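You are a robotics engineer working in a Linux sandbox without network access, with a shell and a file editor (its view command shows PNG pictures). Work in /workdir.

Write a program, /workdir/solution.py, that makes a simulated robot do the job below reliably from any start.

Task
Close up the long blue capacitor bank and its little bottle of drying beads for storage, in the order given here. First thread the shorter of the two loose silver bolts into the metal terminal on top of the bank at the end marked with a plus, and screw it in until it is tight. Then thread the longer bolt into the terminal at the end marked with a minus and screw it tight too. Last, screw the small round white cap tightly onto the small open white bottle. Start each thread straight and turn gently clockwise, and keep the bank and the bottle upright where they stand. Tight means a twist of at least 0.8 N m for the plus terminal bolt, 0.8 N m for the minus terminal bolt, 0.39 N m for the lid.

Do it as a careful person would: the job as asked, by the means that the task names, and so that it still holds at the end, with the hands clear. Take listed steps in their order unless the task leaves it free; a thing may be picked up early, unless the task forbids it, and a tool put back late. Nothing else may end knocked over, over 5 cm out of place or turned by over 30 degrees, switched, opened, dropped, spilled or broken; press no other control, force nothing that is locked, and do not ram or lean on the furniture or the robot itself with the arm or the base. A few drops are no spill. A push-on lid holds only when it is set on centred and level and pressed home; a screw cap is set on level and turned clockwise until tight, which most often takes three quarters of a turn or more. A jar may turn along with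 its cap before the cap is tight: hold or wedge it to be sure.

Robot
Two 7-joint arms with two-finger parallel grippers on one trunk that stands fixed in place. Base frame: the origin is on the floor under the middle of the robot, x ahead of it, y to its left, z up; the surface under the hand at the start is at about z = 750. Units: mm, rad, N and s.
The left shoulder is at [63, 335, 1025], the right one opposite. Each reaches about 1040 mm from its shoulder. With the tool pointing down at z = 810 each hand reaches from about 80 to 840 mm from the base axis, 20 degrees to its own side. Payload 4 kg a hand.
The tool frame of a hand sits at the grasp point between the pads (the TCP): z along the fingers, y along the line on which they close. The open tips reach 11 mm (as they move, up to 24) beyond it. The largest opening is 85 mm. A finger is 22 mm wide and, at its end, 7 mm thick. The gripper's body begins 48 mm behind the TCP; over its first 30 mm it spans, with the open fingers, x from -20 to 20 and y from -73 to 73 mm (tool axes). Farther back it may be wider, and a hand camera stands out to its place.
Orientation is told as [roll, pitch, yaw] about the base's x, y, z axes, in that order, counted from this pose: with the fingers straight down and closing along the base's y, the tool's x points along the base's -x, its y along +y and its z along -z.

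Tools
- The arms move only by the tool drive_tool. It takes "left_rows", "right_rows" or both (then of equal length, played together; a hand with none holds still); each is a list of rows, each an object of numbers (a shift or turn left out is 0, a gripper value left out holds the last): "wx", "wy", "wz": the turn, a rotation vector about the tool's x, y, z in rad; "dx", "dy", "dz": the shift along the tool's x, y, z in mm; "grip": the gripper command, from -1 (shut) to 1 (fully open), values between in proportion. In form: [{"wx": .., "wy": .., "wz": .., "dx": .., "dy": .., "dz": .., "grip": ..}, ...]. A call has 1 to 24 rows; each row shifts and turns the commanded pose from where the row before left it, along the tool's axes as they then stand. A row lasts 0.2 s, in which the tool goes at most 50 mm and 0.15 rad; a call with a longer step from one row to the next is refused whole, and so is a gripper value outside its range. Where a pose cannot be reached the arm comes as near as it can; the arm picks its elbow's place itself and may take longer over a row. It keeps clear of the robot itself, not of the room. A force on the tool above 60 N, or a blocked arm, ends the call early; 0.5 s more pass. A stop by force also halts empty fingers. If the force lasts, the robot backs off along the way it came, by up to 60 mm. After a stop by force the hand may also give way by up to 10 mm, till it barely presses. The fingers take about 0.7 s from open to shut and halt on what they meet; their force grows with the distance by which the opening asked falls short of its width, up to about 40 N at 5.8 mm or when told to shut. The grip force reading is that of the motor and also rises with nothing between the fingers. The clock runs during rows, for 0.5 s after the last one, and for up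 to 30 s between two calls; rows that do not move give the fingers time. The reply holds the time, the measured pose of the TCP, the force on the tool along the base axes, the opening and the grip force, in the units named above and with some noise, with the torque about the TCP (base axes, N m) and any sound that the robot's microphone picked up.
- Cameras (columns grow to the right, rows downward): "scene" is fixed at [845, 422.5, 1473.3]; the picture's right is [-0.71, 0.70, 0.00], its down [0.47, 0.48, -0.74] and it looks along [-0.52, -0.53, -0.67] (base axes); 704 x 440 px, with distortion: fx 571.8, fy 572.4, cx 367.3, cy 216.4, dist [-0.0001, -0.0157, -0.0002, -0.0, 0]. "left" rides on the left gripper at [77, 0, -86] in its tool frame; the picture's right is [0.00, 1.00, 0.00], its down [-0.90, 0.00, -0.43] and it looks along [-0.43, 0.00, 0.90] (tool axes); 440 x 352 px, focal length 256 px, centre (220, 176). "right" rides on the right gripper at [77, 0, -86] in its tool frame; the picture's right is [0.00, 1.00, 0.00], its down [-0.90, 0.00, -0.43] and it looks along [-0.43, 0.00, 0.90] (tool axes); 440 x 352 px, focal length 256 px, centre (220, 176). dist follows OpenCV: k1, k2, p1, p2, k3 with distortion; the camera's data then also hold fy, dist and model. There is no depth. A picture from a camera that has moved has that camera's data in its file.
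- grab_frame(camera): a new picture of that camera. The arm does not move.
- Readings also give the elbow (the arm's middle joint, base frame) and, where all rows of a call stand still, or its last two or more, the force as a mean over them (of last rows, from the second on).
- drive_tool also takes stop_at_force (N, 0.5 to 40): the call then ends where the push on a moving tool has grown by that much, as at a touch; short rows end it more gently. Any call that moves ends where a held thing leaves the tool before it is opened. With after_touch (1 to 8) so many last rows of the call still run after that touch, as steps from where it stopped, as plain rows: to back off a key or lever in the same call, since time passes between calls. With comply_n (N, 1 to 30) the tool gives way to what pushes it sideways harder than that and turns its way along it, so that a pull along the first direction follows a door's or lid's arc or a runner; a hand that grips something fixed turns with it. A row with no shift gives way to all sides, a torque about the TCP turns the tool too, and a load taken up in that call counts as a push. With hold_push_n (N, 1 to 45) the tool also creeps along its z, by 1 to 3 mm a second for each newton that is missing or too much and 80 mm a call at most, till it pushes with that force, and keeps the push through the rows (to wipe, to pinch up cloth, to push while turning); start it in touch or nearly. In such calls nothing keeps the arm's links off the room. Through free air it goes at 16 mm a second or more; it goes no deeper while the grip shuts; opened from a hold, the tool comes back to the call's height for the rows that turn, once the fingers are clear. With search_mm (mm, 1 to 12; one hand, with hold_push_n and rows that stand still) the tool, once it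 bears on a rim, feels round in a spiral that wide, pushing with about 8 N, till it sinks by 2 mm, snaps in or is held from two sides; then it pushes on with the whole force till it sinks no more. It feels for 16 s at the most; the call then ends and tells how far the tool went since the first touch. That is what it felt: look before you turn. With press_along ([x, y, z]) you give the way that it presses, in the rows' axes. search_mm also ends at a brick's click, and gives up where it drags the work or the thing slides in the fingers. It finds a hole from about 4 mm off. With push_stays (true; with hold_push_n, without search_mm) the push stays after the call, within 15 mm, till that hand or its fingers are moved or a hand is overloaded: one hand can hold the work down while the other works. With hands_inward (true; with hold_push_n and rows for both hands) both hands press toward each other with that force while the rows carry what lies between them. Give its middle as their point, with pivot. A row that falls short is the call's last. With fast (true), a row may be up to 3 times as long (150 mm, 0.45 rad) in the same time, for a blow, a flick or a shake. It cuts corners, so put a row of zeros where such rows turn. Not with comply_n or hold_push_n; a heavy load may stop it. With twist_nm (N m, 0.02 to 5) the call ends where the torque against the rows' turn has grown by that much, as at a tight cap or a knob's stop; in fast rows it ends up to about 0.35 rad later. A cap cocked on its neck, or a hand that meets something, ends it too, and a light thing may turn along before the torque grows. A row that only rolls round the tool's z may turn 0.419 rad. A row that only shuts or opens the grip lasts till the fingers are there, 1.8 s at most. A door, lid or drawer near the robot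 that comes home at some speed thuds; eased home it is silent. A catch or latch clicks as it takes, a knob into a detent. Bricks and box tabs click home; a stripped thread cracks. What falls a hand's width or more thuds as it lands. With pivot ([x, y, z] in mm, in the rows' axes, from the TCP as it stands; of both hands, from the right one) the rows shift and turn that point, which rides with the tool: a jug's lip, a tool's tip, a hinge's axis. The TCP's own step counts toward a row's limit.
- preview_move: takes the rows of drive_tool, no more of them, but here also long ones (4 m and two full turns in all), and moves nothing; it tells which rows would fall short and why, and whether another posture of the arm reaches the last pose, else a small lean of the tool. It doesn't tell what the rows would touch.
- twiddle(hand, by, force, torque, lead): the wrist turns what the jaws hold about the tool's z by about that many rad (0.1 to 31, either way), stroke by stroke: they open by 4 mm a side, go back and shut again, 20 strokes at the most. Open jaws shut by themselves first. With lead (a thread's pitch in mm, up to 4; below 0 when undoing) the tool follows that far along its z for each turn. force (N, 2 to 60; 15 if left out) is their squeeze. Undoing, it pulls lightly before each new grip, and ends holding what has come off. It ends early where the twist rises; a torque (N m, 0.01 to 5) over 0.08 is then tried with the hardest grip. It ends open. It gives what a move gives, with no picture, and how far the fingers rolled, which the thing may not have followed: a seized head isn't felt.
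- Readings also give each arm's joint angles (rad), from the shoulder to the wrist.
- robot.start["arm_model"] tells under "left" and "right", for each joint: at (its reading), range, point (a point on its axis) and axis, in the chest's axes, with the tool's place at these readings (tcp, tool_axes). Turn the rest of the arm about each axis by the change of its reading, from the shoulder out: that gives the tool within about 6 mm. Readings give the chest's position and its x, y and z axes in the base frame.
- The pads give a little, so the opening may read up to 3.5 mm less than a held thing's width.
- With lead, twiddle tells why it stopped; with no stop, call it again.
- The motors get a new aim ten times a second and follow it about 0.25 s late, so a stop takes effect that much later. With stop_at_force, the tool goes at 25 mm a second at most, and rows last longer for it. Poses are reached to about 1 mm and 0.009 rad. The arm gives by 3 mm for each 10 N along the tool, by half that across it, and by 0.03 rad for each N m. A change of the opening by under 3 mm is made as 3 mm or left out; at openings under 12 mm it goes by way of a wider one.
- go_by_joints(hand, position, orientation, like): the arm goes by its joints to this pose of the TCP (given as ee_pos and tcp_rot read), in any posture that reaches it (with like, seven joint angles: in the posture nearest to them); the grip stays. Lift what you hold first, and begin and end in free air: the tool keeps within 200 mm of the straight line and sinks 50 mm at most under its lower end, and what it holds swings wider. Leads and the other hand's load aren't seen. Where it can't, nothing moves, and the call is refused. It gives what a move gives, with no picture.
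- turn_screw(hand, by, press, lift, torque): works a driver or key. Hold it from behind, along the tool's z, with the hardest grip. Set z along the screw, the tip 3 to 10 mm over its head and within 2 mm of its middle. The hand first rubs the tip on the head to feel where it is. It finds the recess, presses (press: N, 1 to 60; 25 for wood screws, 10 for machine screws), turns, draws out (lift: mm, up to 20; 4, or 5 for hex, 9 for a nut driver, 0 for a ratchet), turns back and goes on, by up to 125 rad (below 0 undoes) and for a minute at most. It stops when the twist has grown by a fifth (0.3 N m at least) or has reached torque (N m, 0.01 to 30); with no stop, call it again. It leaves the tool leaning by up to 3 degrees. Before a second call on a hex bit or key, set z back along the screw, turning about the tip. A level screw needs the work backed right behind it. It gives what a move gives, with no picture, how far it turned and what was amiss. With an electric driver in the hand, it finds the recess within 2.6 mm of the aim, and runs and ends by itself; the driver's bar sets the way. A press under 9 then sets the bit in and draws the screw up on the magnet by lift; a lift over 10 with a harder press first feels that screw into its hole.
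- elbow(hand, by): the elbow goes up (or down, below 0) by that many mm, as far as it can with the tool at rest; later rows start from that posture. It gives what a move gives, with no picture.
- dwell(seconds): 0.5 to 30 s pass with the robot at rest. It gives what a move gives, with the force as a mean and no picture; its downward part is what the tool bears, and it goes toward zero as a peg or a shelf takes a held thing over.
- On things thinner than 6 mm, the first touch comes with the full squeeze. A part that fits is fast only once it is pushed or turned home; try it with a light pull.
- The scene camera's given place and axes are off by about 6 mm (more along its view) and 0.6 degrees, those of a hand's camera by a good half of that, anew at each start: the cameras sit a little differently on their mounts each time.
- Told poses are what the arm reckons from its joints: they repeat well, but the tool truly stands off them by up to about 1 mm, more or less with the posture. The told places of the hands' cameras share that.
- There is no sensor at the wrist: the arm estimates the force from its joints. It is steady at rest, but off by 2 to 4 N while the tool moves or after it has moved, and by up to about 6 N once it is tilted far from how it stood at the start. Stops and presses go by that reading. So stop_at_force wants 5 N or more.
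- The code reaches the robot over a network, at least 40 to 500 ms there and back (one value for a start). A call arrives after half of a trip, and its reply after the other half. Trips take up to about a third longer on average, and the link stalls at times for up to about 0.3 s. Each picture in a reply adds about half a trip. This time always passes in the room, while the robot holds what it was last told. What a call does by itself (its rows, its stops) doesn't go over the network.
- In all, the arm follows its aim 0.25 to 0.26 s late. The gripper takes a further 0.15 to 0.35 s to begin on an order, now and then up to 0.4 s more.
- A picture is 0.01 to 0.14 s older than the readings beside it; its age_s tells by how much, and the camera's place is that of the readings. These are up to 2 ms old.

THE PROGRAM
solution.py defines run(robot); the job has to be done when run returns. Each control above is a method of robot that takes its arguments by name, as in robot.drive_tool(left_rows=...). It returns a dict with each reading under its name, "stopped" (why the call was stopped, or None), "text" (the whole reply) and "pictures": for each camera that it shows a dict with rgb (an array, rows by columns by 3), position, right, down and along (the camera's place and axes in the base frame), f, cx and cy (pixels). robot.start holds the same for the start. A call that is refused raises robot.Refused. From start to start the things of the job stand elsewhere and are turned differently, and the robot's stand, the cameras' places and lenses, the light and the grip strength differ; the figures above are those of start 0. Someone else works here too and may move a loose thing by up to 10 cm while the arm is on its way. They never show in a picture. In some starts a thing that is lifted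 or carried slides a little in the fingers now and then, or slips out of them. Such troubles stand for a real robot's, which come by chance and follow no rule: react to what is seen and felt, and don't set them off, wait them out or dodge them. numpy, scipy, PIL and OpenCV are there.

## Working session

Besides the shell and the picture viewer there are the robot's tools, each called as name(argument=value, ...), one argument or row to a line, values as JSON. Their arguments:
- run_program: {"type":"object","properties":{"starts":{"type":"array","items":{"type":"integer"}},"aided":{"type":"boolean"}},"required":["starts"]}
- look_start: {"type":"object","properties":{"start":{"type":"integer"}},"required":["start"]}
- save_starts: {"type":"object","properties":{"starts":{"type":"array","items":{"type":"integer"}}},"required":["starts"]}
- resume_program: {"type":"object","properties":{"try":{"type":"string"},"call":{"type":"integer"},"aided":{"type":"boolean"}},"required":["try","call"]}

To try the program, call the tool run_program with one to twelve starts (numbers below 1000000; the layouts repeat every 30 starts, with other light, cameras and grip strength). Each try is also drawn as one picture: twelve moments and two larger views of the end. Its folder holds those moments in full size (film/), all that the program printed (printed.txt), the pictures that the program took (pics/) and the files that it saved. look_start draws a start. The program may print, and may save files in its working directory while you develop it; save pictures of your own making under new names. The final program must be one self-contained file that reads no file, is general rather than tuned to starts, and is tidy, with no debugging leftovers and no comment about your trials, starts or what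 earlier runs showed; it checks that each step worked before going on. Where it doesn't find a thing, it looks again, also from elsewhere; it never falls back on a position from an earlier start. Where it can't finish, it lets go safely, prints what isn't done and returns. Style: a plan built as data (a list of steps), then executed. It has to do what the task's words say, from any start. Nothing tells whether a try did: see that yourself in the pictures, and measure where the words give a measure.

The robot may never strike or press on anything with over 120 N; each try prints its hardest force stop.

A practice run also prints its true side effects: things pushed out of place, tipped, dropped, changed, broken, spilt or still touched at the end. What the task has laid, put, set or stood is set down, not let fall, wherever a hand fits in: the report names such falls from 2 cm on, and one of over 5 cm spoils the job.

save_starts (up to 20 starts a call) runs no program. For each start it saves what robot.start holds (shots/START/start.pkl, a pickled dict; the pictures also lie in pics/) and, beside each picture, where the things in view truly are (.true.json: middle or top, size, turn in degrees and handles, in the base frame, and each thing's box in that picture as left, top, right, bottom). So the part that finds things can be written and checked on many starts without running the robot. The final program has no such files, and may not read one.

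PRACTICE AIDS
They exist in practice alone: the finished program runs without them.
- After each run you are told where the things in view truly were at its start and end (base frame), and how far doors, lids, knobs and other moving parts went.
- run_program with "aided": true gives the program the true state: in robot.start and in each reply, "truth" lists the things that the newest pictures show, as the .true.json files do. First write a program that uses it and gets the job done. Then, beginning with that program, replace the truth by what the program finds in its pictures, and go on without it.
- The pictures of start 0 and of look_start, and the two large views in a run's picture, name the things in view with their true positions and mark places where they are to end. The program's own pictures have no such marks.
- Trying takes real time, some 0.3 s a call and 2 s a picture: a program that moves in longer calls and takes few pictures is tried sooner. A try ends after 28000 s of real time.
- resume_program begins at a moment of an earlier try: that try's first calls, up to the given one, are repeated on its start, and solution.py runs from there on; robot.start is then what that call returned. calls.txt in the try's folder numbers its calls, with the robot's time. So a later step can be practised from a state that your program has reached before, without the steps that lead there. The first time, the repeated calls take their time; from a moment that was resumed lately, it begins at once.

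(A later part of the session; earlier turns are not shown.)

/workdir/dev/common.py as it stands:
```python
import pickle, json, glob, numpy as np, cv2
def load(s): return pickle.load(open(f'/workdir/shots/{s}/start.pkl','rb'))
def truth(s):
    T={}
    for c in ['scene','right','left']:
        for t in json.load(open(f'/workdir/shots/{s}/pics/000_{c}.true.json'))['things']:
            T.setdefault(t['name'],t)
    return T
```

```bash
cd /workdir/dev; ls -la; cat mk.sh; cat p_head.py; cat p_see.py
```

```text
total 12800
drwxr-xr-x 2 agent agent    4096 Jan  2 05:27 .
drwxr-xr-x 7 agent agent    4096 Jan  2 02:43 ..
-rw-r--r-- 1 agent agent    2574 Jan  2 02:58 base0.py
-rw-r--r-- 1 agent agent     323 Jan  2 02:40 common.py
-rw-r--r-- 1 agent agent    2177 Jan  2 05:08 d_truth.py
-rw-r--r-- 1 agent agent    1466 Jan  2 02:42 e1.py
-rw-r--r-- 1 agent agent    1115 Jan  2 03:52 e10.py
-rw-r--r-- 1 agent agent    1146 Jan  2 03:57 e11.py
-rw-r--r-- 1 agent agent     235 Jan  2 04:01 e12.py
-rw-r--r-- 1 agent agent    1392 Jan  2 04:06 e13.py
-rw-r--r-- 1 agent agent    2310 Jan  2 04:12 e14.py
-rw-r--r-- 1 agent agent    1521 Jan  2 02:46 e2.py
-rw-r--r-- 1 agent agent    1871 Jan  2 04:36 e20.py
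-rw-r--r-- 1 agent agent    1566 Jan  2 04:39 e21.py
-rw-r--r-- 1 agent agent     656 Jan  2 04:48 e22.py
-rw-r--r-- 1 agent agent     390 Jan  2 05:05 e23.py
-rw-r--r-- 1 agent agent     434 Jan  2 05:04 e24.py
-rw-r--r-- 1 agent agent    1102 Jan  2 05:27 e25.py
-rw-r--r-- 1 agent agent     872 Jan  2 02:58 e3.py
-rw-r--r-- 1 agent agent     193 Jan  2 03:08 e4.py
-rw-r--r-- 1 agent agent     577 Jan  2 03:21 e5.py
-rw-r--r-- 1 agent agent     846 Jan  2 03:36 e6.py
-rw-r--r-- 1 agent agent    1453 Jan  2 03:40 e7.py
-rw-r--r-- 1 agent agent    1184 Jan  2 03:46 e8.py
-rw-r--r-- 1 agent agent    1097 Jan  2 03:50 e9.py
-rw-r--r-- 1 agent agent    1757 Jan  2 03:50 kin0.py
-rw-r--r-- 1 agent agent     381 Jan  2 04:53 lib.py
-rw-r--r-- 1 agent agent    1550 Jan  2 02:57 m1.py
-rw-r--r-- 1 agent agent     520 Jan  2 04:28 m2.py
-rwxr-xr-x 1 agent agent     122 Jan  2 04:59 mk.sh
-rw-r--r-- 1 agent agent     454 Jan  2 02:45 mont.py
-rw-r--r-- 1 agent agent   10176 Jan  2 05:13 p_arm.py
-rw-r--r-- 1 agent agent    2525 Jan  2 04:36 p_fit.py
-rw-r--r-- 1 agent agent    2277 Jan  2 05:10 p_head.py
-rw-r--r-- 1 agent agent   13623 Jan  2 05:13 p_job.py
-rw-r--r-- 1 agent agent    3557 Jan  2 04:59 p_plan.py
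-rw-r--r-- 1 agent agent    5855 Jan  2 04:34 p_see.py
-rw-r--r-- 1 agent agent 2590732 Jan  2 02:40 sc0.png
-rw-r--r-- 1 agent agent 2475531 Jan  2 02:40 sc12.png
-rw-r--r-- 1 agent agent 2476156 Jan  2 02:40 sc18.png
-rw-r--r-- 1 agent agent 2500433 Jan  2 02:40 sc24.png
-rw-r--r-- 1 agent agent 2651262 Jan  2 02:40 sc6.png
-rw-r--r-- 1 agent agent  211017 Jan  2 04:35 t.png
-rw-r--r-- 1 agent agent    1685 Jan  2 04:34 t1.py
-rw-r--r-- 1 agent agent    1466 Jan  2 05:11 t2.py
-rw-r--r-- 1 agent agent    2046 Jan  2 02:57 vis0.py
#!/bin/bash
cd /workdir/dev; cat p_head.py p_see.py p_fit.py p_arm.py p_plan.py p_job.py d_truth.py "$@" > ../solution.py
"""Screw two bolts into a capacitor bank and a cap onto a bottle. Units: mm, rad, N, N m."""
import collections
import contextlib
import functools

import cv2
import numpy as np
from scipy.optimize import least_squares
from scipy.spatial.transform import Rotation

TABLE = 750.0
BANK_TOP, BANK_RADIUS = TABLE + 140.0, 31.0
TERMINAL_Z, TERMINAL_RADIUS, TERMINAL_SPAN = TABLE + 143.0, 11.0, 326.0
BOLT_LENGTH = {"short bolt": 52.0, "long bolt": 68.0}
WASHER_UP, WASHER_RADIUS, FLANGE_RADIUS = 9.3, 14.0, 9.0
PITCH, THREAD_DEPTH = 1.25, 8.0
CAP_HEIGHT, CAP_RADIUS = 12.0, 15.3
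MOUTH_Z, MOUTH_AXES = TABLE + 64.0, (10.5, 7.0)

FINGERTIP, PAD_HALF_WIDTH, CAMERA_OFFSET, WRIST_BACK = 23.5, 11.0, 77.0, 310.0
BACK_OFF, SWING_HEIGHT, LONGEST_STRETCH = 70.0, TABLE + 310.0, 724.0
BOLT_TWIST, CAP_TWIST = 0.8, 0.39
OUTLOOKS = ([(490, 400, 0), (600, 170, 0), (400, -20, -90)], [(490, -300, 0), (600, -130, 0), (400, -60, 90)])
TRUNK = [(np.array([x, y, 0.0]),) * 2 + (50.0, top) for x, y, top in [(20, 0, 2000), (60, 330, 1025), (60, -330, 1025)]]
UP = np.array([0.0, 0.0, 1.0])
QUARTER = np.pi / 2


class Setback(Exception):
    """A step did not work out; it may be tried again."""


class OutOfReach(Setback):
    """An arm fell short of a pose."""


def turn(vector):
    return Rotation.from_rotvec(vector).as_matrix()


def turn_of(matrix):
    return Rotation.from_matrix(matrix).as_rotvec()


def heading(angle):
    angle = np.asarray(angle, float)
    return np.stack([np.cos(angle), np.sin(angle), 0 * angle], -1)


def bearing(vector):
    return np.arctan2(vector[..., 1], vector[..., 0])


def at_height(point, z):
    return np.array([point[0], point[1], z], float)


def apart(a, b):
    return np.hypot(a[0] - b[0], a[1] - b[1])


def wrap(angle):
    return (angle + np.pi) % (2 * np.pi) - np.pi


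def ramp(value, zero, one):
    return np.clip((value - zero) / (one - zero), 0, 1)


def rigid(matrix):
    u, _, vt = np.linalg.svd(np.array(matrix, float))
    return u @ vt


def pointing(angle, dip=QUARTER):
    """Tool axes that point along a bearing, dip below level, with the camera above or ahead."""
    x = np.sin(dip) * heading(angle) + np.cos(dip) * UP
    z = np.cos(dip) * heading(angle) - np.sin(dip) * UP
    return np.stack([x, np.cross(z, x), z], -1)


class View:
    """A hand camera's picture; error is that camera's mounting error in its own axes."""

    def __init__(self, picture, error=np.zeros(6)):
        self.picture = picture
        self.rgb = np.asarray(picture["rgb"], np.float32)
        axes = rigid([picture["right"], picture["down"], picture["along"]])
        self.place = np.array(picture["position"], float) + error[:3] @ axes
        self.axes = turn(error[3:]) @ axes
        self.focal, self.middle = picture["f"], np.array([picture["cx"], picture["cy"]])

    def project(self, points):
        local = (points - self.place) @ self.axes.T
        return local[..., :2] / np.maximum(local[..., 2:], 1.0) * self.focal + self.middle

    def on_plane(self, pixel, z):
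        ray = np.append((pixel - self.middle) / self.focal, 1.0) @ self.axes
        return self.place + ray * (z - self.place[2]) / ray[2]

    def sees(self, points, margin=2):
        pixels = self.project(points)
        return ((pixels > margin) & (pixels < np.array(self.rgb.shape[1::-1]) - 1 - margin)).all(-1)

    def colours(self, points):
        pixels = self.project(points).astype(np.float32)
        found = cv2.remap(self.rgb, pixels, None, cv2.INTER_CUBIC, borderMode=cv2.BORDER_REPLICATE)
        return found.clip(0, 255)

    def pixel_size(self, point):
        return np.linalg.norm(point - self.place) / self.focal


class Patch:
    """A view redrawn as from straight above, true to scale at the height of centre."""

    def __init__(self, view, centre, half, step):
        self.step = step
        span = np.arange(-round(half / step), round(half / step) + 1) * step
        self.points = np.dstack([*np.meshgrid(span, span), np.zeros((len(span),) * 2)]) + centre
        self.rgb, self.seen = view.colours(self.points), view.sees(self.points)
        self.grey = self.rgb.mean(-1) + 4
        self.pixel = max(view.pixel_size(at_height(view.place, centre[2])), 0.8)
        tone = cv2.GaussianBlur(np.sqrt(self.rgb + 4), (0, 0), max(0.6 * self.pixel / step, 0.7))
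        down, right = np.gradient(tone, step / self.pixel, axis=(0, 1))
        slope = right + 1j * down
        strongest = cv2.dilate((abs(slope) ** 2).sum(-1), np.ones((2 * round(self.pixel / step) + 1,) * 2))
        self.edges = (slope ** 2).sum(-1) / (strongest + 0.04) * self.seen

    def follows(self, a, b, angle):
        t = np.linspace(0, 2 * np.pi, 256, endpoint=False)
        rim = (a * np.cos(t) + 1j * b * np.sin(t)) * np.exp(1j * angle) / self.step
        normal = np.exp(2j * (angle + np.arctan2(a * np.sin(t), b * np.cos(t))))
        half = int(a / self.step) + 1
        kernel = np.zeros((2 * half + 1,) * 2, np.complex64)
        np.add.at(kernel, (np.rint(rim.imag).astype(int) + half, np.rint(rim.real).astype(int) + half), normal / len(t))
        return sum(cv2.filter2D(part(self.edges).astype(np.float32), -1, part(kernel).copy()) for part in (np.real, np.imag))

    def outline(self, a, b=None, angle=0.0):
        """How well an edge follows an ellipse about each point, and none runs just outside it."""
        b, gap = b or a, 2.5 * self.pixel
        return self.follows(a, b, angle) - 0.7 * self.follows(a + gap, b + gap, angle).clip(0)

    def mean(self, values, outer, inner=-1.0):
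        span = np.arange(-int(outer / self.step), int(outer / self.step) + 1) * self.step
        radius = np.hypot(*np.meshgrid(span, span))
        kernel = ((radius <= outer) & (radius > inner)).astype(np.float32)
        return cv2.filter2D(values.astype(np.float32), -1, kernel / kernel.sum())

    def roughness(self, outer, inner=-1.0):
        mean = self.mean(self.grey, outer, inner)
        return np.sqrt(np.maximum(self.mean(self.grey ** 2, outer, inner) / mean ** 2 - 1, 0))

    def blue(self):
        return self.rgb[..., 2] > 1.25 * self.rgb[..., :2].max(-1) + 4

    def plain(self):
        return self.rgb.min(-1) + 12 > 0.45 * self.rgb.max(-1)

    def peaks(self, score, least):
        size = 2 * int(12 / self.step) + 1
        top = (score > least) & (score >= cv2.dilate(score, np.ones((size, size), np.uint8)))
        return sorted(zip(score[top], self.points[top]), key=lambda peak: -peak[0])


def on_table(patch):
    return ramp(patch.mean(patch.plain() & (patch.grey > 0.3 * np.median(patch.grey)), 27, 18), 0.5, 0.8)


def terminal_score(layer):
    patch = layer(TERMINAL_Z)
    blue = patch.blue()
    return (patch.outline(TERMINAL_RADIUS) * ramp(patch.mean(blue, 26, 14), 0.1, 0.35)
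            * ramp(patch.mean(blue, 9), 0.7, 0.3))


def bolt_score(layer, length):
    foot, head = layer(TABLE + WASHER_UP), layer(TABLE + length - 5)
    flange = cv2.dilate(head.outline(FLANGE_RADIUS - 0.4), np.ones((3, 3))) * ramp(head.roughness(8), 0.03, 0.08)
    return np.sqrt(foot.outline(WASHER_RADIUS).clip(0) * flange.clip(0)) * on_table(foot) * ramp(head.mean(head.plain(), 8), 0.5, 0.8)


def cap_score(layer):
    patch = layer(TABLE + CAP_HEIGHT)
    lighter = patch.mean(patch.grey, 12) / patch.mean(patch.grey, 21, 17)
    return (patch.outline(CAP_RADIUS) * ramp(patch.roughness(11), 0.13, 0.07) * on_table(patch)
            * patch.mean(patch.plain(), 12) * ramp(lighter, 0.85, 1.0))


def mouth_score(layer):
    patch = layer(MOUTH_Z)
    oval = np.max([patch.outline(*MOUTH_AXES, angle) for angle in np.arange(8) * np.pi / 8], 0)
    darker = patch.mean(patch.grey, 5) / patch.mean(patch.grey, 15, 11.5)
    return (oval * ramp(darker, 0.6, 0.35) * ramp(patch.roughness(16, 12), 0.45, 0.25)
            * ramp(patch.mean(patch.plain(), 16, 11), 0.6, 0.9))


KINDS = {
    "terminal": (terminal_score, TERMINAL_Z),
    "short bolt": (lambda layer: bolt_score(layer, 52), TABLE + WASHER_UP),
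    "long bolt": (lambda layer: bolt_score(layer, 68), TABLE + WASHER_UP),
    "cap": (cap_score, TABLE + CAP_HEIGHT),
    "bottle": (mouth_score, MOUTH_Z),
}
```

```bash
cd /workdir/dev; cat p_fit.py; cat p_arm.py
```

```text
def fit_outline(view, guess, search, a, b=None):
    """Centre, turn and quality of the level circle or ellipse that is seen near guess."""
    patch = Patch(view, guess, search + a + 6, 0.4)
    near = np.linalg.norm(patch.points - guess, axis=-1) <= search
    angles = np.arange(12) * np.pi / 12 if b else [0.0]
    scores = np.array([patch.outline(a, b, angle) * near for angle in angles])
    best = np.unravel_index(scores.argmax(), scores.shape)
    centre, angle, grown = patch.points[best[1:]].copy(), angles[best[0]], 0.0
    t = np.linspace(0, 2 * np.pi, 120, endpoint=False)
    for reach in (1.8, 1.2):
        rim = np.c_[a * np.cos(t), (b or a) * np.sin(t), 0 * t] @ turn(angle * UP).T
        normal = heading(angle + np.arctan2(a * np.sin(t), (b or a) * np.cos(t)))
        offsets = grown + np.linspace(-reach, reach, 41) * patch.pixel
        profile = view.colours(centre + rim[:, None] + normal[:, None] * offsets[:, None])
        slope = np.linalg.norm(np.gradient(cv2.GaussianBlur(profile, (0, 0), 3, sigmaY=1), axis=1), axis=-1)
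        edge = slope.argmax(1)
        side_wall = normal @ (view.place - centre) > 0.12 * (view.place[2] - centre[2]) + 0.25 * apart(view.place, centre)
        used = (edge > 3) & (edge < 37) & ~side_wall
        if used.sum() < 20:
            return centre, angle, 0.0
        model = np.c_[normal[:, :2], np.ones(len(t)), np.cross(rim, normal)[:, 2]][used]
        prior = np.array([0.0, 0.0, 1.0, 1.0])
        fit = least_squares(lambda x: np.r_[model @ x - offsets[edge[used]], prior * x],
                            np.zeros(4), loss="cauchy", f_scale=0.2 * patch.pixel)
        centre[:2] += fit.x[:2]
        grown, angle = fit.x[2], angle + fit.x[3]
    agreeing = (abs(fit.fun[:-4]) < 0.35 * patch.pixel).sum() / (~side_wall).sum()
    fit_outline.last = (grown, scores.max())
    return centre, angle, agreeing * ramp(scores.max(), 0.1, 0.25)


def mount_error(views, centres):
    """The camera's mounting error from several sightings of one point, and the misfit left."""
    pixels = [view.project(centre) for view, centre in zip(views, centres)]

    def misfit(x):
        seen = [View(view.picture, x[:6]).on_plane(pixel, centres[0][2])[:2] for view, pixel in zip(views, pixels)]
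        return np.r_[np.ravel(seen - x[6:]), x[:3] / 25, x[3:6] / 0.05]

    fit = least_squares(misfit, np.r_[np.zeros(6), centres[0][:2]], loss="soft_l1", f_scale=0.3, x_scale="jac")
    return fit.x[:6], at_height(fit.x[6:], centres[0][2]), abs(fit.fun[:-6]).max()


HAND_BALLS = np.array(
    [(0, y, z, r) for y, z, r in [(26, -28, 16), (-26, -28, 16), (50, -62, 17), (-50, -62, 17), (0, -62, 20)]]
    + [(30 * np.cos(t), 30 * np.sin(t), -92, 13) for t in np.arange(6) * np.pi / 3]
    + [(0, 0, -125, 42), (80, 0, -100, 24), (0, 0, -175, 46), (55, 0, -160, 30)], float)
JOINT_FREEDOM = np.array([1, 1, 0.1, 1, 1, 1, 1])


def clearance(balls, posts, table=True):
    """Least gap between balls (x, y, z, radius) and upright posts and walls or the table."""
    gap = balls[..., 2] - (TABLE if table else -np.inf)
    for start, end, radius, top in posts:
        along, offset = np.subtract(end, start)[:2], balls[..., :2] - start[:2]
        share = np.clip(offset @ along / (along @ along + 1e-9), 0, 1)
        beside = np.linalg.norm(offset - share[..., None] * along, axis=-1) - radius
        above = balls[..., 2] - top
        gap = np.minimum(gap, np.where((beside > 0) & (above > 0), np.hypot(beside, above), np.maximum(beside, above)))
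    return (gap - balls[..., 3]).min(-1)


def hand_balls(position, axes):
    centres = position[..., None, :] + HAND_BALLS[:, :3] @ np.swapaxes(axes, -1, -2)
    return np.concatenate([centres, np.broadcast_to(HAND_BALLS[:, 3:], centres.shape[:-1] + (1,))], -1)


def roll_pitch_yaw(axes):
    return Rotation.from_matrix(axes @ np.diag([-1.0, 1.0, -1.0])).as_euler("xyz").tolist()


def row(shift=(0, 0, 0), rotation=(0, 0, 0)):
    return dict(zip(("dx", "dy", "dz", "wx", "wy", "wz"), map(float, (*shift, *rotation))))


def grip_row(opening):
    return {"grip": float(np.clip(opening / 42.5 - 1, -1, 1))}


class Link:
    """The line to the robot, with the newest readings."""

    def __init__(self, robot):
        self.robot, self.readings = robot, robot.start

    def call(self, tool, **arguments):
        self.readings = getattr(self.robot, tool)(**arguments)
        return self.readings

    def drive(self, rows, **options):
        """Play rows ({arm: rows}); tells whether the call was stopped early."""
        count = max(map(len, rows.values()))
        for first in range(0, count, 24):
            part = {f"{arm.name}_rows": (own + [{}] * (count - len(own)))[first:first + 24] for arm, own in rows.items()}
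            if self.call("drive_tool", **part, **options)["stopped"]:
                return True
        return False


class Arm:
    """One arm with its joint model, its gripper and its camera."""

    def __init__(self, link, name):
        self.link, self.name, self.camera_error = link, name, np.zeros(6)
        start = link.robot.start
        model, chest, axes = start["arm_model"][name], np.array(start["chest position"]), np.array(start["chest axes"])
        self.rest, self.limits = np.array(model["at"]), np.array(model["range"]).T
        self.pivots, self.hinges = np.array(model["point"]) @ axes + chest, np.array(model["axis"]) @ axes
        self.rest_tcp, self.rest_axes = np.array(model["tcp"]) @ axes + chest, rigid(np.array(model["tool_axes"]) @ axes).T
        self.shoulder, self.spin = self.pivots[1], np.sign(self.hinges[6] @ self.rest_axes[:, 2])

    def read(self, what):
        return np.array(self.link.readings[f"{self.name}_{what}"], float)

    @property
    def position(self):
        return self.read("ee_pos")

    @property
    def axes(self):
        return Rotation.from_euler("xyz", self.read("tcp_rot")).as_matrix() @ np.diag([-1.0, 1.0, -1.0])

    @property
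    def opening(self):
        return float(self.read("opening"))

    def view(self):
        return View(self.link.robot.grab_frame(camera=self.name)["pictures"][self.name], self.camera_error)

    @property
    def angle(self):
        """The bearing of the camera's side of the hand."""
        return bearing(np.cross(self.axes[:, 1], -UP))

    def twist(self, point):
        """The clockwise torque that the hand puts on what it holds, about the upright line through point."""
        return self.read("wrist_torque")[2] + np.cross(self.position - point, self.read("contact_force"))[2] / 1000

    def facing(self, point):
        return bearing(point - self.shoulder)

    def stretch(self, position, axes):
        return np.linalg.norm(position - WRIST_BACK * axes[..., 2] - self.shoulder, axis=-1)

    def frames(self, joints):
        """TCP, tool axes, joint pivots and joint hinges for each row of joint angles."""
        rotation, shift, pivots, hinges = np.eye(3)[None], np.zeros((len(joints), 3)), [], []
        for pivot, hinge, angles in zip(self.pivots, self.hinges, (joints - self.rest).T):
            pivots.append(rotation @ pivot + shift)
            rotation = rotation @ turn(np.outer(angles, hinge))
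            hinges.append(rotation @ hinge)
            shift = pivots[-1] - rotation @ pivot
        return rotation @ self.rest_tcp + shift, rotation @ self.rest_axes, np.stack(pivots, 1), np.stack(hinges, 1)

    def solve(self, positions, axes, joints, rounds=40):
        """Joint angles that reach the poses from the given ones, and which of them do."""
        for _ in range(rounds):
            tcp, tool, pivots, hinges = self.frames(joints)
            error = np.c_[(positions - tcp) / 400, turn_of(axes @ np.swapaxes(tool, 1, 2))]
            moves = np.concatenate([np.cross(hinges, tcp[:, None] - pivots) / 400, hinges], -1) * JOINT_FREEDOM[:, None]
            step = (moves @ np.linalg.solve(np.swapaxes(moves, 1, 2) @ moves + 0.002 * np.eye(6), error[..., None]))[..., 0]
            step /= np.maximum(abs(step).max(1, keepdims=True) / 0.4, 1)
            joints = np.clip(joints + step * JOINT_FREEDOM, self.limits[0] + 0.1, self.limits[1] - 0.1)
        return joints, abs(error).max(1) < 0.004

    def follow(self, poses, scatter):
        """Joint angles along a series of poses, sought from a raised elbow, and which series are reached."""
        position, axes = poses[0]
        joints = scatter + [0, 0.6, 0, 1.6, 0, 0.6, 0]
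        facing = self.facing(position - WRIST_BACK * axes[..., 2])
        joints[:, 0] -= self.spin * facing
        joints[:, 6] -= self.spin * wrap(bearing(np.cross(axes[..., 1], -UP)) - facing)
        series, reached = [], True
        for pose in poses:
            joints, there = self.solve(*pose, joints)
            reached = reached & there & (abs(joints - series[-1]).max(1) < 1.8 if series else True)
            series.append(joints)
        return series, reached

    def slack(self, series):
        return np.min([np.minimum(joints - self.limits[0], self.limits[1] - joints).min(1) for joints in series], 0)

    def link_balls(self, joints):
        """Balls that fill the upper arm, the forearm and the wrist."""
        pivots = self.frames(joints)[2]
        centres = np.stack([pivots[:, i] + share * (pivots[:, j] - pivots[:, i])
                            for i, j, count in ((1, 3, 6), (3, 5, 5), (5, 6, 3)) for share in np.arange(count) / count][3:], 1)
        return np.concatenate([centres, np.full(centres.shape[:-1] + (1,), 50.0)], -1)

    def rows_to(self, position, axes, step=40.0):
        """Rows for a straight move; the wrist rolls the way that its last joint allows."""
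        start, now = self.position, self.axes
        change = now.T @ axes
        roll = np.arctan2(change[1, 0] - change[0, 1], change[0, 0] + change[1, 1])
        swing = turn_of(change @ turn(-roll * UP))
        last = self.read("joint angles")[6] + self.spin * (roll - now[2, 2] * wrap(self.facing(position) - self.facing(start)))
        roll += self.spin * (wrap(last) - last)
        count = int(max(np.linalg.norm(position - start) / step, np.hypot(roll, np.linalg.norm(swing)) / 0.14)) + 1
        path = [now @ turn(swing * i / count) @ turn(roll * UP * i / count) for i in range(count + 1)]
        return [row(a.T @ (position - start) / count, turn_of(a.T @ b)) for a, b in zip(path, path[1:])]

    def rows_about(self, point, angle, sink=0.0, step=0.14):
        """Rows that turn the tool clockwise about the upright line through point."""
        count = int(abs(angle) / step) + 1
        offset = self.position - point
        shift = turn(-angle / count * UP) @ offset - offset - sink / count * UP
        return [row(shift @ self.axes, -angle / count * UP @ self.axes)] * count

    def drive(self, rows, **options):
        return self.link.drive({self: rows}, **options)

    def move(self, position, axes=None, step=40.0, within=None, **options):
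        """Go straight to a pose; with within, correct until the TCP is that near."""
        axes = self.axes if axes is None else axes
        for _ in range(4):
            if self.drive(self.rows_to(position, axes, step) + [{}], **options):
                raise Setback(f"the {self.name} hand was {self.link.readings['stopped']}")
            miss = np.linalg.norm(self.position - position)
            if miss < (within or 4.0):
                break
        if miss > 8:
            raise OutOfReach(f"the {self.name} hand cannot reach {np.round(position)}")

    def lower(self, most, force=5.0):
        """Go down until the tool touches something; tells whether it did."""
        return self.drive([row(-UP @ self.axes)] * int(np.ceil(most)), stop_at_force=force)

    def grip(self, opening):
        self.drive([grip_row(opening), {}, {}])
        return self.opening

    def swing_to(self, position, axes, joints):
        """Change over to a planned posture in free air; tells whether the robot did."""
        try:
            self.link.call("go_by_joints", hand=self.name, position=position.tolist(),
                           orientation=roll_pitch_yaw(axes), like=joints.tolist())
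        except self.link.robot.Refused as reason:
            print(f"The {self.name} arm cannot swing over: {reason}")
            return False
        return np.linalg.norm(self.position - position) < 15


    def swing_upright(self, position, axes):
        """Go to a pose in free air with the elbow raised, where all joints have room."""
        joints = self.follow([(position[None], axes[None])], np.zeros((1, 7)))[0][0][0]
        if abs(joints - self.read("joint angles")).max() < 0.9 or not self.swing_to(position, axes, joints):
            self.move(position, axes)
```

```bash
cd /workdir/dev; cat p_plan.py; cat p_job.py; cat d_truth.py; cat e23.py; cat lib.py
```

```text
Hold = collections.namedtuple("Hold", "dip past low swing")
Stance = collections.namedtuple("Stance", "merit holder turner angle joints turner_angle turner_dip")
WASHER_HOLD = Hold(dip=np.radians(10), past=6.0, low=BANK_TOP + 1, swing=0.26)
BOTTLE_HOLD = Hold(dip=np.radians(10), past=10.0, low=TABLE + 21, swing=0.0)


def side_pose(point, angle, hold, back=0.0, lift=0.0):
    """Pose of a nearly level hand whose lowest pad corner lies a little past the axis at point."""
    axes = pointing(angle, hold.dip)
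    corner = at_height(point, hold.low + lift) + (hold.past - back) * heading(angle)
    return corner - axes @ [-PAD_HALF_WIDTH, 0, FINGERTIP], axes


def tips_at(point, angle, dip=QUARTER):
    """Pose of a hand from above whose shut fingertips are at point."""
    axes = pointing(angle, dip)
    return point - FINGERTIP * axes[..., 2], axes


def gap_between(balls, others):
    offsets = balls[:, :, None, :3] - others[:, None, :, :3]
    return (np.linalg.norm(offsets, axis=-1) - balls[:, :, None, 3] - others[:, None, :, 3]).min((1, 2))


def stances(arms, posts, point, hold, height, turnings, liking=np.ones_like):
    """Ways for one hand to hold from the side while the other turns from above, best first.

    turnings lists for the upper hand its first and last bearing, counted from the holder's, and its dip.
    """
    found, bearings, tries = [], np.arange(60) * np.pi / 30, 12
    angles = np.repeat(bearings, tries)
    scatter = np.random.default_rng(0).uniform(-1, 1, (len(angles), 7)) * [0.6, 0.3, 1.2, 0.2, 2.5, 1.5, 2.5]
    for holder, turner in (arms, arms[::-1]):
        poses = [side_pose(point, angles, hold, BACK_OFF, SWING_HEIGHT - hold.low), side_pose(point, angles, hold, BACK_OFF),
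                 side_pose(point, angles, hold), side_pose(point, angles - hold.swing, hold)]
        joints, reached = holder.follow(poses, scatter)
        links = [holder.link_balls(posture) for posture in joints]
        hands = [hand_balls(*pose)[:, 2:] for pose in poses]
        merits = [reached, np.min([clearance(balls, posts) for balls in hands], 0) / 8,
                  np.min([clearance(balls, posts) for balls in links], 0) / 50, holder.slack(joints) / 0.4,
                  ramp(holder.frames(joints[2])[2][:, 3, 2], TABLE + 150, TABLE + 450)]
        for first, last, dip, favour in turnings:
            sweep = [(np.tile(at_height(point, height), (len(bearings), 1)), pointing(bearings + offset, dip))
                     for offset in ((first + last) / 2, first, last)]
            upper_joints, upper_reached = turner.follow(sweep, np.zeros((len(bearings), 7)))
            upper = np.repeat(turner.link_balls(upper_joints[0]), tries, 0)
            whole = np.concatenate([upper, np.repeat(hand_balls(*sweep[0]), tries, 0)], 1)
            between = np.min([gap_between(links[2], whole), gap_between(links[3], whole), gap_between(hands[2], upper)], 0)
            off_centre = np.max([abs(wrap(bearings + offset - turner.facing(point))) for offset in (first, last)], 0)
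            ease = np.repeat(upper_reached * ramp(off_centre, 3.0, 2.0) * favour, tries)
            parts = np.clip(merits + [ease, between / 70], 0, 1)
            merit = parts.prod(0) * liking(angles)
            for best in merit.reshape(-1, tries).argmax(1) + tries * np.arange(len(bearings)):
                found.append(Stance(merit[best], holder, turner, angles[best], joints[0][best], angles[best] + first, dip))
    return sorted((stance for stance in found if stance.merit > 0.02), key=lambda stance: -stance.merit)

def say(*a):
    print(*[np.round(x, 2).tolist() if isinstance(x, np.ndarray) else round(float(x), 2) if isinstance(x, float) else x for x in a])


class Job:
    def __init__(self, robot):
        self.link = Link(robot)
        self.left, self.right = self.arms = Arm(self.link, "left"), Arm(self.link, "right")
        self.places, self.mounted, self.bottle_turn = {}, {}, 0.0

    # Getting about

    def posts(self, without=()):
        """What stands on the table, as upright posts and walls: start, end, radius, top."""
        sizes = {name: (WASHER_RADIUS, TABLE + length) for name, length in BOLT_LENGTH.items()}
        sizes.update(cap=(CAP_RADIUS, TABLE + CAP_HEIGHT), bottle=(21.0, MOUTH_Z))
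        posts = [(self.places["plus"], self.places["minus"], BANK_RADIUS, TERMINAL_Z)] if "plus" in self.places else []
        for name, (radius, top) in sizes.items():
            if name in self.mounted and name not in without:
                posts.append((self.places[self.mounted[name]],) * 2 + (radius, top + TERMINAL_Z - TABLE))
            elif name in self.places and name not in without:
                posts.append((self.places[name],) * 2 + (radius, top))
        return posts

    def floor(self, start, end, hanging=0.0):
        """The lowest TCP height at which an upright hand passes from start to end."""
        path = np.c_[np.linspace(start[:2], end[:2], 20), np.full(20, TABLE + 1000), np.zeros(20)]
        tops = [top for a, b, radius, top in self.posts() if clearance(path, [(a, b, radius, np.inf)], table=False) < 110]
        return max(tops + [TABLE + 70]) + FINGERTIP + hanging + 12

    def travel(self, arm, position, axes, hanging=0.0, **options):
        """Up, across and down."""
        height = self.floor(arm.position, position, hanging)
        if arm.position[2] < height - 3:
            arm.move(at_height(arm.position, height))
        if position[2] < height - 3:
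            arm.move(at_height(position, height), axes)
        arm.move(position, axes, **options)

    def berth(self, arm):
        place = np.array([480.0, 1.75 * arm.shoulder[1], SWING_HEIGHT])
        return place, pointing(arm.facing(place))

    def park(self, arm, hanging=0.0):
        place, axes = self.berth(arm)
        if apart(arm.position, place) > 20:
            with contextlib.suppress(OutOfReach):
                self.travel(arm, place, axes, hanging)
            arm.swing_upright(place, axes)

    def other(self, arm):
        return self.right if arm is self.left else self.left

    def survey(self):
        self.views = [(arm, self.link.robot.start["pictures"][arm.name]) for arm in self.arms]
        for arm in self.arms:
            arm.swing_upright(*self.berth(arm))
        for arm, outlooks in zip(self.arms, OUTLOOKS):
            for x, y, degrees in outlooks:
                arm.move(np.array([x, y, SWING_HEIGHT + 10]), pointing(np.radians(degrees)))
                self.views.append((arm, arm.view().picture))
            self.park(arm)

    def calibrate(self, name):
        arm = getattr(self, name)
        self.park(self.other(arm))
        cap, views, centres = self.places["cap"], [], []
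        for side, back, aside, rise in [(1, 60, 0, 120), (1, 10, -60, 0), (1, 10, 60, 0), (-1, 10, -60, 0), (-1, 10, 60, 0), (-1, 60, 0, 120)]:
            axes = pointing(arm.facing(cap) + side * QUARTER)
            place = cap - axes @ [back, aside, 0]
            self.travel(arm, at_height(place, self.floor(cap, cap) + rise), axes)
            views.append(arm.view())
            centre, _, quality = fit_outline(views[-1], cap, 25, CAP_RADIUS)
            if quality < 0.4:
                raise Setback("the cap is not where it was")
            centres.append(centre)
        error, cap, misfit = mount_error(views, centres)
        say("CAL", name, error * [1, 1, 1, 1000, 1000, 1000], cap, misfit)
        if misfit > 1.0:
            raise Setback("the sightings of the cap disagree")
        arm.camera_error, self.places["cap"] = error, cap
        self.park(arm)

    def sight(self, view, what, guess, search, *half_axes):
        centre, angle, quality = fit_outline(view, guess, search, *half_axes)
        say("  sight", what, centre, np.degrees(angle), quality)
        if quality < 0.3:
            raise Setback(f"the {what} is not where it was")
        return centre, angle

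    # Picking up

    def pick(self, arm, name, radius, tips_z, dip, width):
        """Take a thing from above; gives its seen centre in the tool's axes."""
        place = self.places[name]
        angles = arm.facing(place) + np.radians(np.arange(-120, 121, 10))
        poses = tips_at(at_height(place, tips_z), angles, dip)
        room = clearance(hand_balls(*poses), self.posts([name]), table=False)
        angle = angles[np.argmax(np.minimum(room, 25) - 3 * abs(angles - arm.facing(place)))]
        self.park(self.other(arm))
        arm.grip(width + 17)
        self.travel(arm, *tips_at(at_height(place, tips_z + 45), angle, dip), within=1.5)
        place, _ = self.sight(arm.view(), name, place, 14, radius)
        arm.move(*tips_at(at_height(place, tips_z + 18), angle, dip), within=0.5)
        self.places[name] = place = self.sight(arm.view(), name, place, 4, radius)[0]
        arm.move(*tips_at(at_height(place, tips_z), angle, dip), step=5, within=0.5, stop_at_force=10)
        opening = arm.grip(0)
        st(arm, "  gripped")
        held = (place - arm.position) @ arm.axes
        if abs(opening - width) > 2.5:
            raise Setback(f"the fingers missed the {name}")
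        arm.move(arm.position + 25 * UP, step=10)
        if abs(arm.opening - width) > 2.5:
            raise Setback(f"the {name} slipped from the fingers")
        del self.places[name]
        return held

    # Bolts

    def threading_hand(self, bolt, terminal):
        """The arm, its dip and half its stroke with which a bolt is best carried and turned."""
        head = self.places[bolt] + (BOLT_LENGTH[bolt] - WASHER_UP) * UP
        over = self.places[terminal] + (BOLT_LENGTH[bolt] + 10) * UP
        for dip, half in [(QUARTER, QUARTER), (QUARTER - 0.15, np.pi / 3), (QUARTER - 0.3, np.pi / 3)]:
            stretch = {arm: max(arm.stretch(*tips_at(over, arm.facing(over) + half, dip)),
                                arm.stretch(*tips_at(head, arm.facing(head) + np.pi / 3, dip))) for arm in self.arms}
            arm = min(stretch, key=stretch.get)
            if stretch[arm] < LONGEST_STRETCH:
                return arm, dip, half
        raise Setback(f"the {terminal} terminal is out of reach")

    def thread(self, bolt, terminal):
        arm, dip, half = self.threading_hand(bolt, terminal)
        grip_up = BOLT_LENGTH[bolt] - 4.2 + 5 * np.cos(dip)
        washer = self.pick(arm, bolt, WASHER_RADIUS, TABLE + grip_up, dip, 13.5)
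        down, hole, seen = -UP @ arm.axes, self.places[terminal], []
        for side in (-1, 1):
            position, axes = tips_at(hole + (grip_up + 14) * UP, arm.facing(hole) + side * half, dip)
            self.travel(arm, position - 45 * heading(arm.facing(hole) + side * half), axes, hanging=grip_up, within=1.5)
            view = arm.view()
            in_hand, _ = self.sight(view, bolt, arm.position + arm.axes @ washer, 6, WASHER_RADIUS)
            seen.append([(in_hand - arm.position) @ arm.axes, self.sight(view, "terminal", hole, 14, TERMINAL_RADIUS)[0]])
        washer, hole = np.mean(seen, 0)
        say("  washer", washer, "hole", hole)
        self.places[terminal] = hole
        self.start_thread(arm, hole, washer + WASHER_UP * down, dip, half)
        self.mounted[bolt] = terminal
        self.run_down(arm, hole, arm.position[2] + FINGERTIP * arm.axes[2, 2], dip, half)

    def start_thread(self, arm, hole, tip, dip, half):
        """Set the bolt on its hole and turn it under a light push until it withstands a pull."""
        axes = pointing(arm.facing(hole) + half, dip)
        down = -UP @ axes
        for offset in [0 * UP, 0 * UP, *1.8 * heading(np.arange(6) * np.pi / 3)]:
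            arm.move(hole + offset + 5 * UP - axes @ tip, axes, step=15, within=0.5)
            if not arm.lower(12):
                raise Setback("the bolt did not meet the terminal")
            st(arm, "  touch")
            arm.drive(arm.rows_about(hole + offset, 2 * half), hold_push_n=6, press_along=down.tolist())
            height = arm.position[2]
            st(arm, "  turned")
            arm.drive([row(-down)] * 9 + [{}])
            st(arm, "  pulled")
            if arm.position[2] < height + 2.5:
                arm.drive([row(5 * down), {}])
                return
        raise Setback("the thread did not catch")

    def run_down(self, arm, hole, tips_z, dip, half):
        """Turn a started bolt stroke by stroke until it is seated."""
        turned, stalls = 2 * half, 0
        for _ in range(int(1.6 * THREAD_DEPTH / PITCH * np.pi / half)):
            arm.grip(26)
            arm.move(*tips_at(at_height(hole, tips_z), arm.facing(hole) + half, dip), within=0.7)
            if not 11.5 < arm.grip(0) < 16.5:
                raise Setback("the fingers missed the bolt's head")
            before = arm.angle
            stopped = arm.drive(arm.rows_about(hole, 2 * half, PITCH * half / np.pi), twist_nm=0.22)
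            gone = wrap(before - arm.angle - half) + half
            stalls = stalls + 1 if stopped and (gone < 1.0 or not stalls) else int(stopped)
            st(arm, f"  stroke {gone:.2f} total {(turned + gone) / 2 / np.pi:.2f}")
            turned, tips_z = turned + gone, tips_z - PITCH * gone / (2 * np.pi)
            if stalls == 2:
                break
        arm.grip(30)
        arm.move(arm.position + 14 * UP)

    # Two hands at one thing

    def take_stance(self, options, point, hold, width):
        """Swing a hand into the first of the stances that the robot accepts, a little short of point."""
        for stance in options[:6]:
            holder = stance.holder
            self.park(stance.turner)
            self.park(holder)
            holder.grip(width)
            say("  stance", stance.merit, holder.name, np.degrees(stance.angle), np.degrees(stance.turner_angle), np.degrees(stance.turner_dip), stance.joints)
            if holder.swing_to(*side_pose(point, stance.angle, hold, BACK_OFF, SWING_HEIGHT - hold.low), stance.joints):
                holder.move(*side_pose(point, stance.angle, hold, BACK_OFF, 12), within=1.5)
                say("   joints", holder.read("joint angles"), holder.read("elbow"))
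                return stance
        raise Setback("the arms find no way to work there together")

    def gateway(self, stance, point, height):
        """Where the upper hand passes, beside the holding one, on its way in and out."""
        across = heading(stance.angle + QUARTER)
        return at_height(point + 130 * across * np.sign(across @ (stance.turner.shoulder - point)), height)

    def leave_stance(self, stance, point, hold, height):
        holder, turner = stance.holder, stance.turner
        turner.move(at_height(turner.position, height))
        turner.move(self.gateway(stance, point, height))
        self.park(turner)
        holder.move(holder.position - BACK_OFF * heading(holder.angle) + 12 * UP)
        holder.move(at_height(holder.position, SWING_HEIGHT))
        holder.swing_upright(*self.berth(holder))

    def tighten(self, bolt, terminal):
        hold, top = WASHER_HOLD, TERMINAL_Z + BOLT_LENGTH[bolt] - THREAD_DEPTH
        washer = at_height(self.places[terminal], TERMINAL_Z + WASHER_UP - THREAD_DEPTH)
        turnings = [(side, side - hold.swing, dip, favour) for side in (QUARTER, -QUARTER)
                    for dip, favour in [(QUARTER, 1.0), (QUARTER - 0.1, 0.5)]]
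        options = stances(self.arms, self.posts([bolt]) + TRUNK, washer, hold, TABLE + 190, turnings)
        stance = self.take_stance(options, washer, hold, 42)
        holder, turner = stance.holder, stance.turner
        holder.move(*side_pose(washer, stance.angle, hold, 30, 12), within=1.0)
        centre, _ = self.sight(holder.view(), "washer", washer, 5, WASHER_RADIUS)
        holder.move(*side_pose(centre, stance.angle, hold, 0, 5), step=12, within=0.6, stop_at_force=10)
        touched = holder.lower(12)
        st(holder, f"  side touch {touched}")
        holder.drive([row(UP @ holder.axes), {}])
        holder.grip(0)
        st(holder, "  side grip")
        turner.grip(38)
        axes = pointing(stance.turner_angle, stance.turner_dip)
        self.travel(turner, self.gateway(stance, washer, TABLE + 200), axes)
        turner.move(*tips_at(at_height(washer, BANK_TOP + 36), stance.turner_angle, stance.turner_dip), within=0.5, stop_at_force=10)
        touched = turner.lower(48)
        st(turner, f"  top touch {touched}")
        turner.drive([row(UP @ turner.axes), {}])
        turner.grip(0)
        st(turner, "  top grip"); st(holder, "  side"); tr(self, turner.name, "terminal bolt", "bank")
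        zero = {arm: arm.twist(washer) for arm in self.arms}
        for _ in range(12):
            self.link.drive({arm: arm.rows_about(point, 0.04, step=0.021) + [{}] * 3 for arm, point in [(holder, centre), (turner, washer)]})
            say("   T", holder.twist(centre), turner.twist(washer), holder.opening, turner.opening, holder.read("contact_force"), turner.read("contact_force"), np.degrees(turner.angle))
            tr(self, turner.name, "terminal bolt")
        self.link.drive({arm: [grip_row(40), {}, {}] for arm in self.arms})
        tr(self, turner.name, "terminal bolt", "bank")
        self.leave_stance(stance, washer, hold, TABLE + 200)
import pickle
def truth_places(job):
    T={}
    for t in job.link.robot.start.get('truth',[]): T[t['name']]=t
    for o in job.raw:
        for t in o.get('truth',[]): T[t['name']]=t
    b=T['supercapacitor bank']; u=heading(np.radians(b['yaw'])); c=np.array(b['centre'])
    job.places={'plus':at_height(c-159.2*u,893),'minus':at_height(c+166.8*u,893),'short bolt':at_height(T['plus terminal bolt']['centre'],759.3),'long bolt':at_height(T['minus terminal bolt']['centre'],759.3),'cap':at_height(T['lid']['centre'],762),'bottle':at_height(T['silica gel bottle']['centre'],814)}
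    return T
def hook(job,robot):
    job.raw=[]; g=robot.grab_frame
    class P:
        def __getattr__(s,k): return getattr(robot,k)
        def grab_frame(s,camera):
            o=g(camera=camera); job.raw.append(o); return o
    job.link.robot=P()
    c=job.link.call; f=open('trace.txt','w')
    def call(tool,**k):
        o=c(tool,**k)
        for h in ('left','right'):
            if h+'_rows' in k or k.get('hand')==h:
                print(o['t'],tool[:5],h[0],len(k.get(h+'_rows',[])),o[h+'_ee_pos'],np.round(np.degrees(o[h+'_tcp_rot'])).astype(int).tolist(),np.round(o[h+'_joint angles'],1).tolist(),'el',np.round(o[h+'_elbow']).astype(int).tolist(),'F',o[h+'_contact_force'],o[h+'_opening'],(o['stopped'] or '')[:90],extra(o) or '',file=f,flush=True)
        return o
    job.link.call=call
def st(arm,tag): say(tag,arm.position,'yaw',np.degrees(arm.read('tcp_rot')),'F',arm.read('contact_force'),'T',arm.read('wrist_torque'),arm.opening,(arm.link.readings['stopped'] or '')[:20], extra(arm.link.readings))
def extra(o): return [l for l in o['text'].split('\n') if l and not l.startswith(('left_','right_','chest','t:','left joints allow','right joints allow','stopped'))]
def tr(job,cam,*names):
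    o=job.link.robot.grab_frame(camera=cam)
    for t in o.get('truth',[]):
        if any(n in t['name'] for n in names): print('      truth',t['name'],t['centre'],t.get('yaw'),t.get('tilt'),t.get('now'))
def verbose(job,*arms):
    c=job.link.call
    def call(tool,**k):
        o=c(tool,**k)
        for a in arms: st(a,'    . '+a.name[0])
        return o
    job.link.call=call
def retry(f,*a):
    for i in range(3):
        try: return f(*a)
        except Setback as e: print('SETBACK',e)
    raise SystemExit
def run(robot):
    job=Job(robot); hook(job,robot); job.survey(); T=truth_places(job)
    job.calibrate('left'); job.calibrate('right')
    retry(job.thread,'short bolt','plus'); tr(job,'left','terminal bolt','bank')
    job.tighten('short bolt','plus')
import sys; sys.path.insert(0,'/workdir/dev')
from common import *
for _f in 'p_head p_see p_fit p_arm p_plan p_job d_truth'.split(): exec(compile(open(f'/workdir/dev/{_f}.py').read(),_f+'.py','exec'))
class Fake:
    def __init__(s,n): s.start=load(n); s.start['truth']=list(truth(n).values())
def fakejob(n):
    job=Job(Fake(n)); job.raw=[]; job.T=truth_places(job); return job
```

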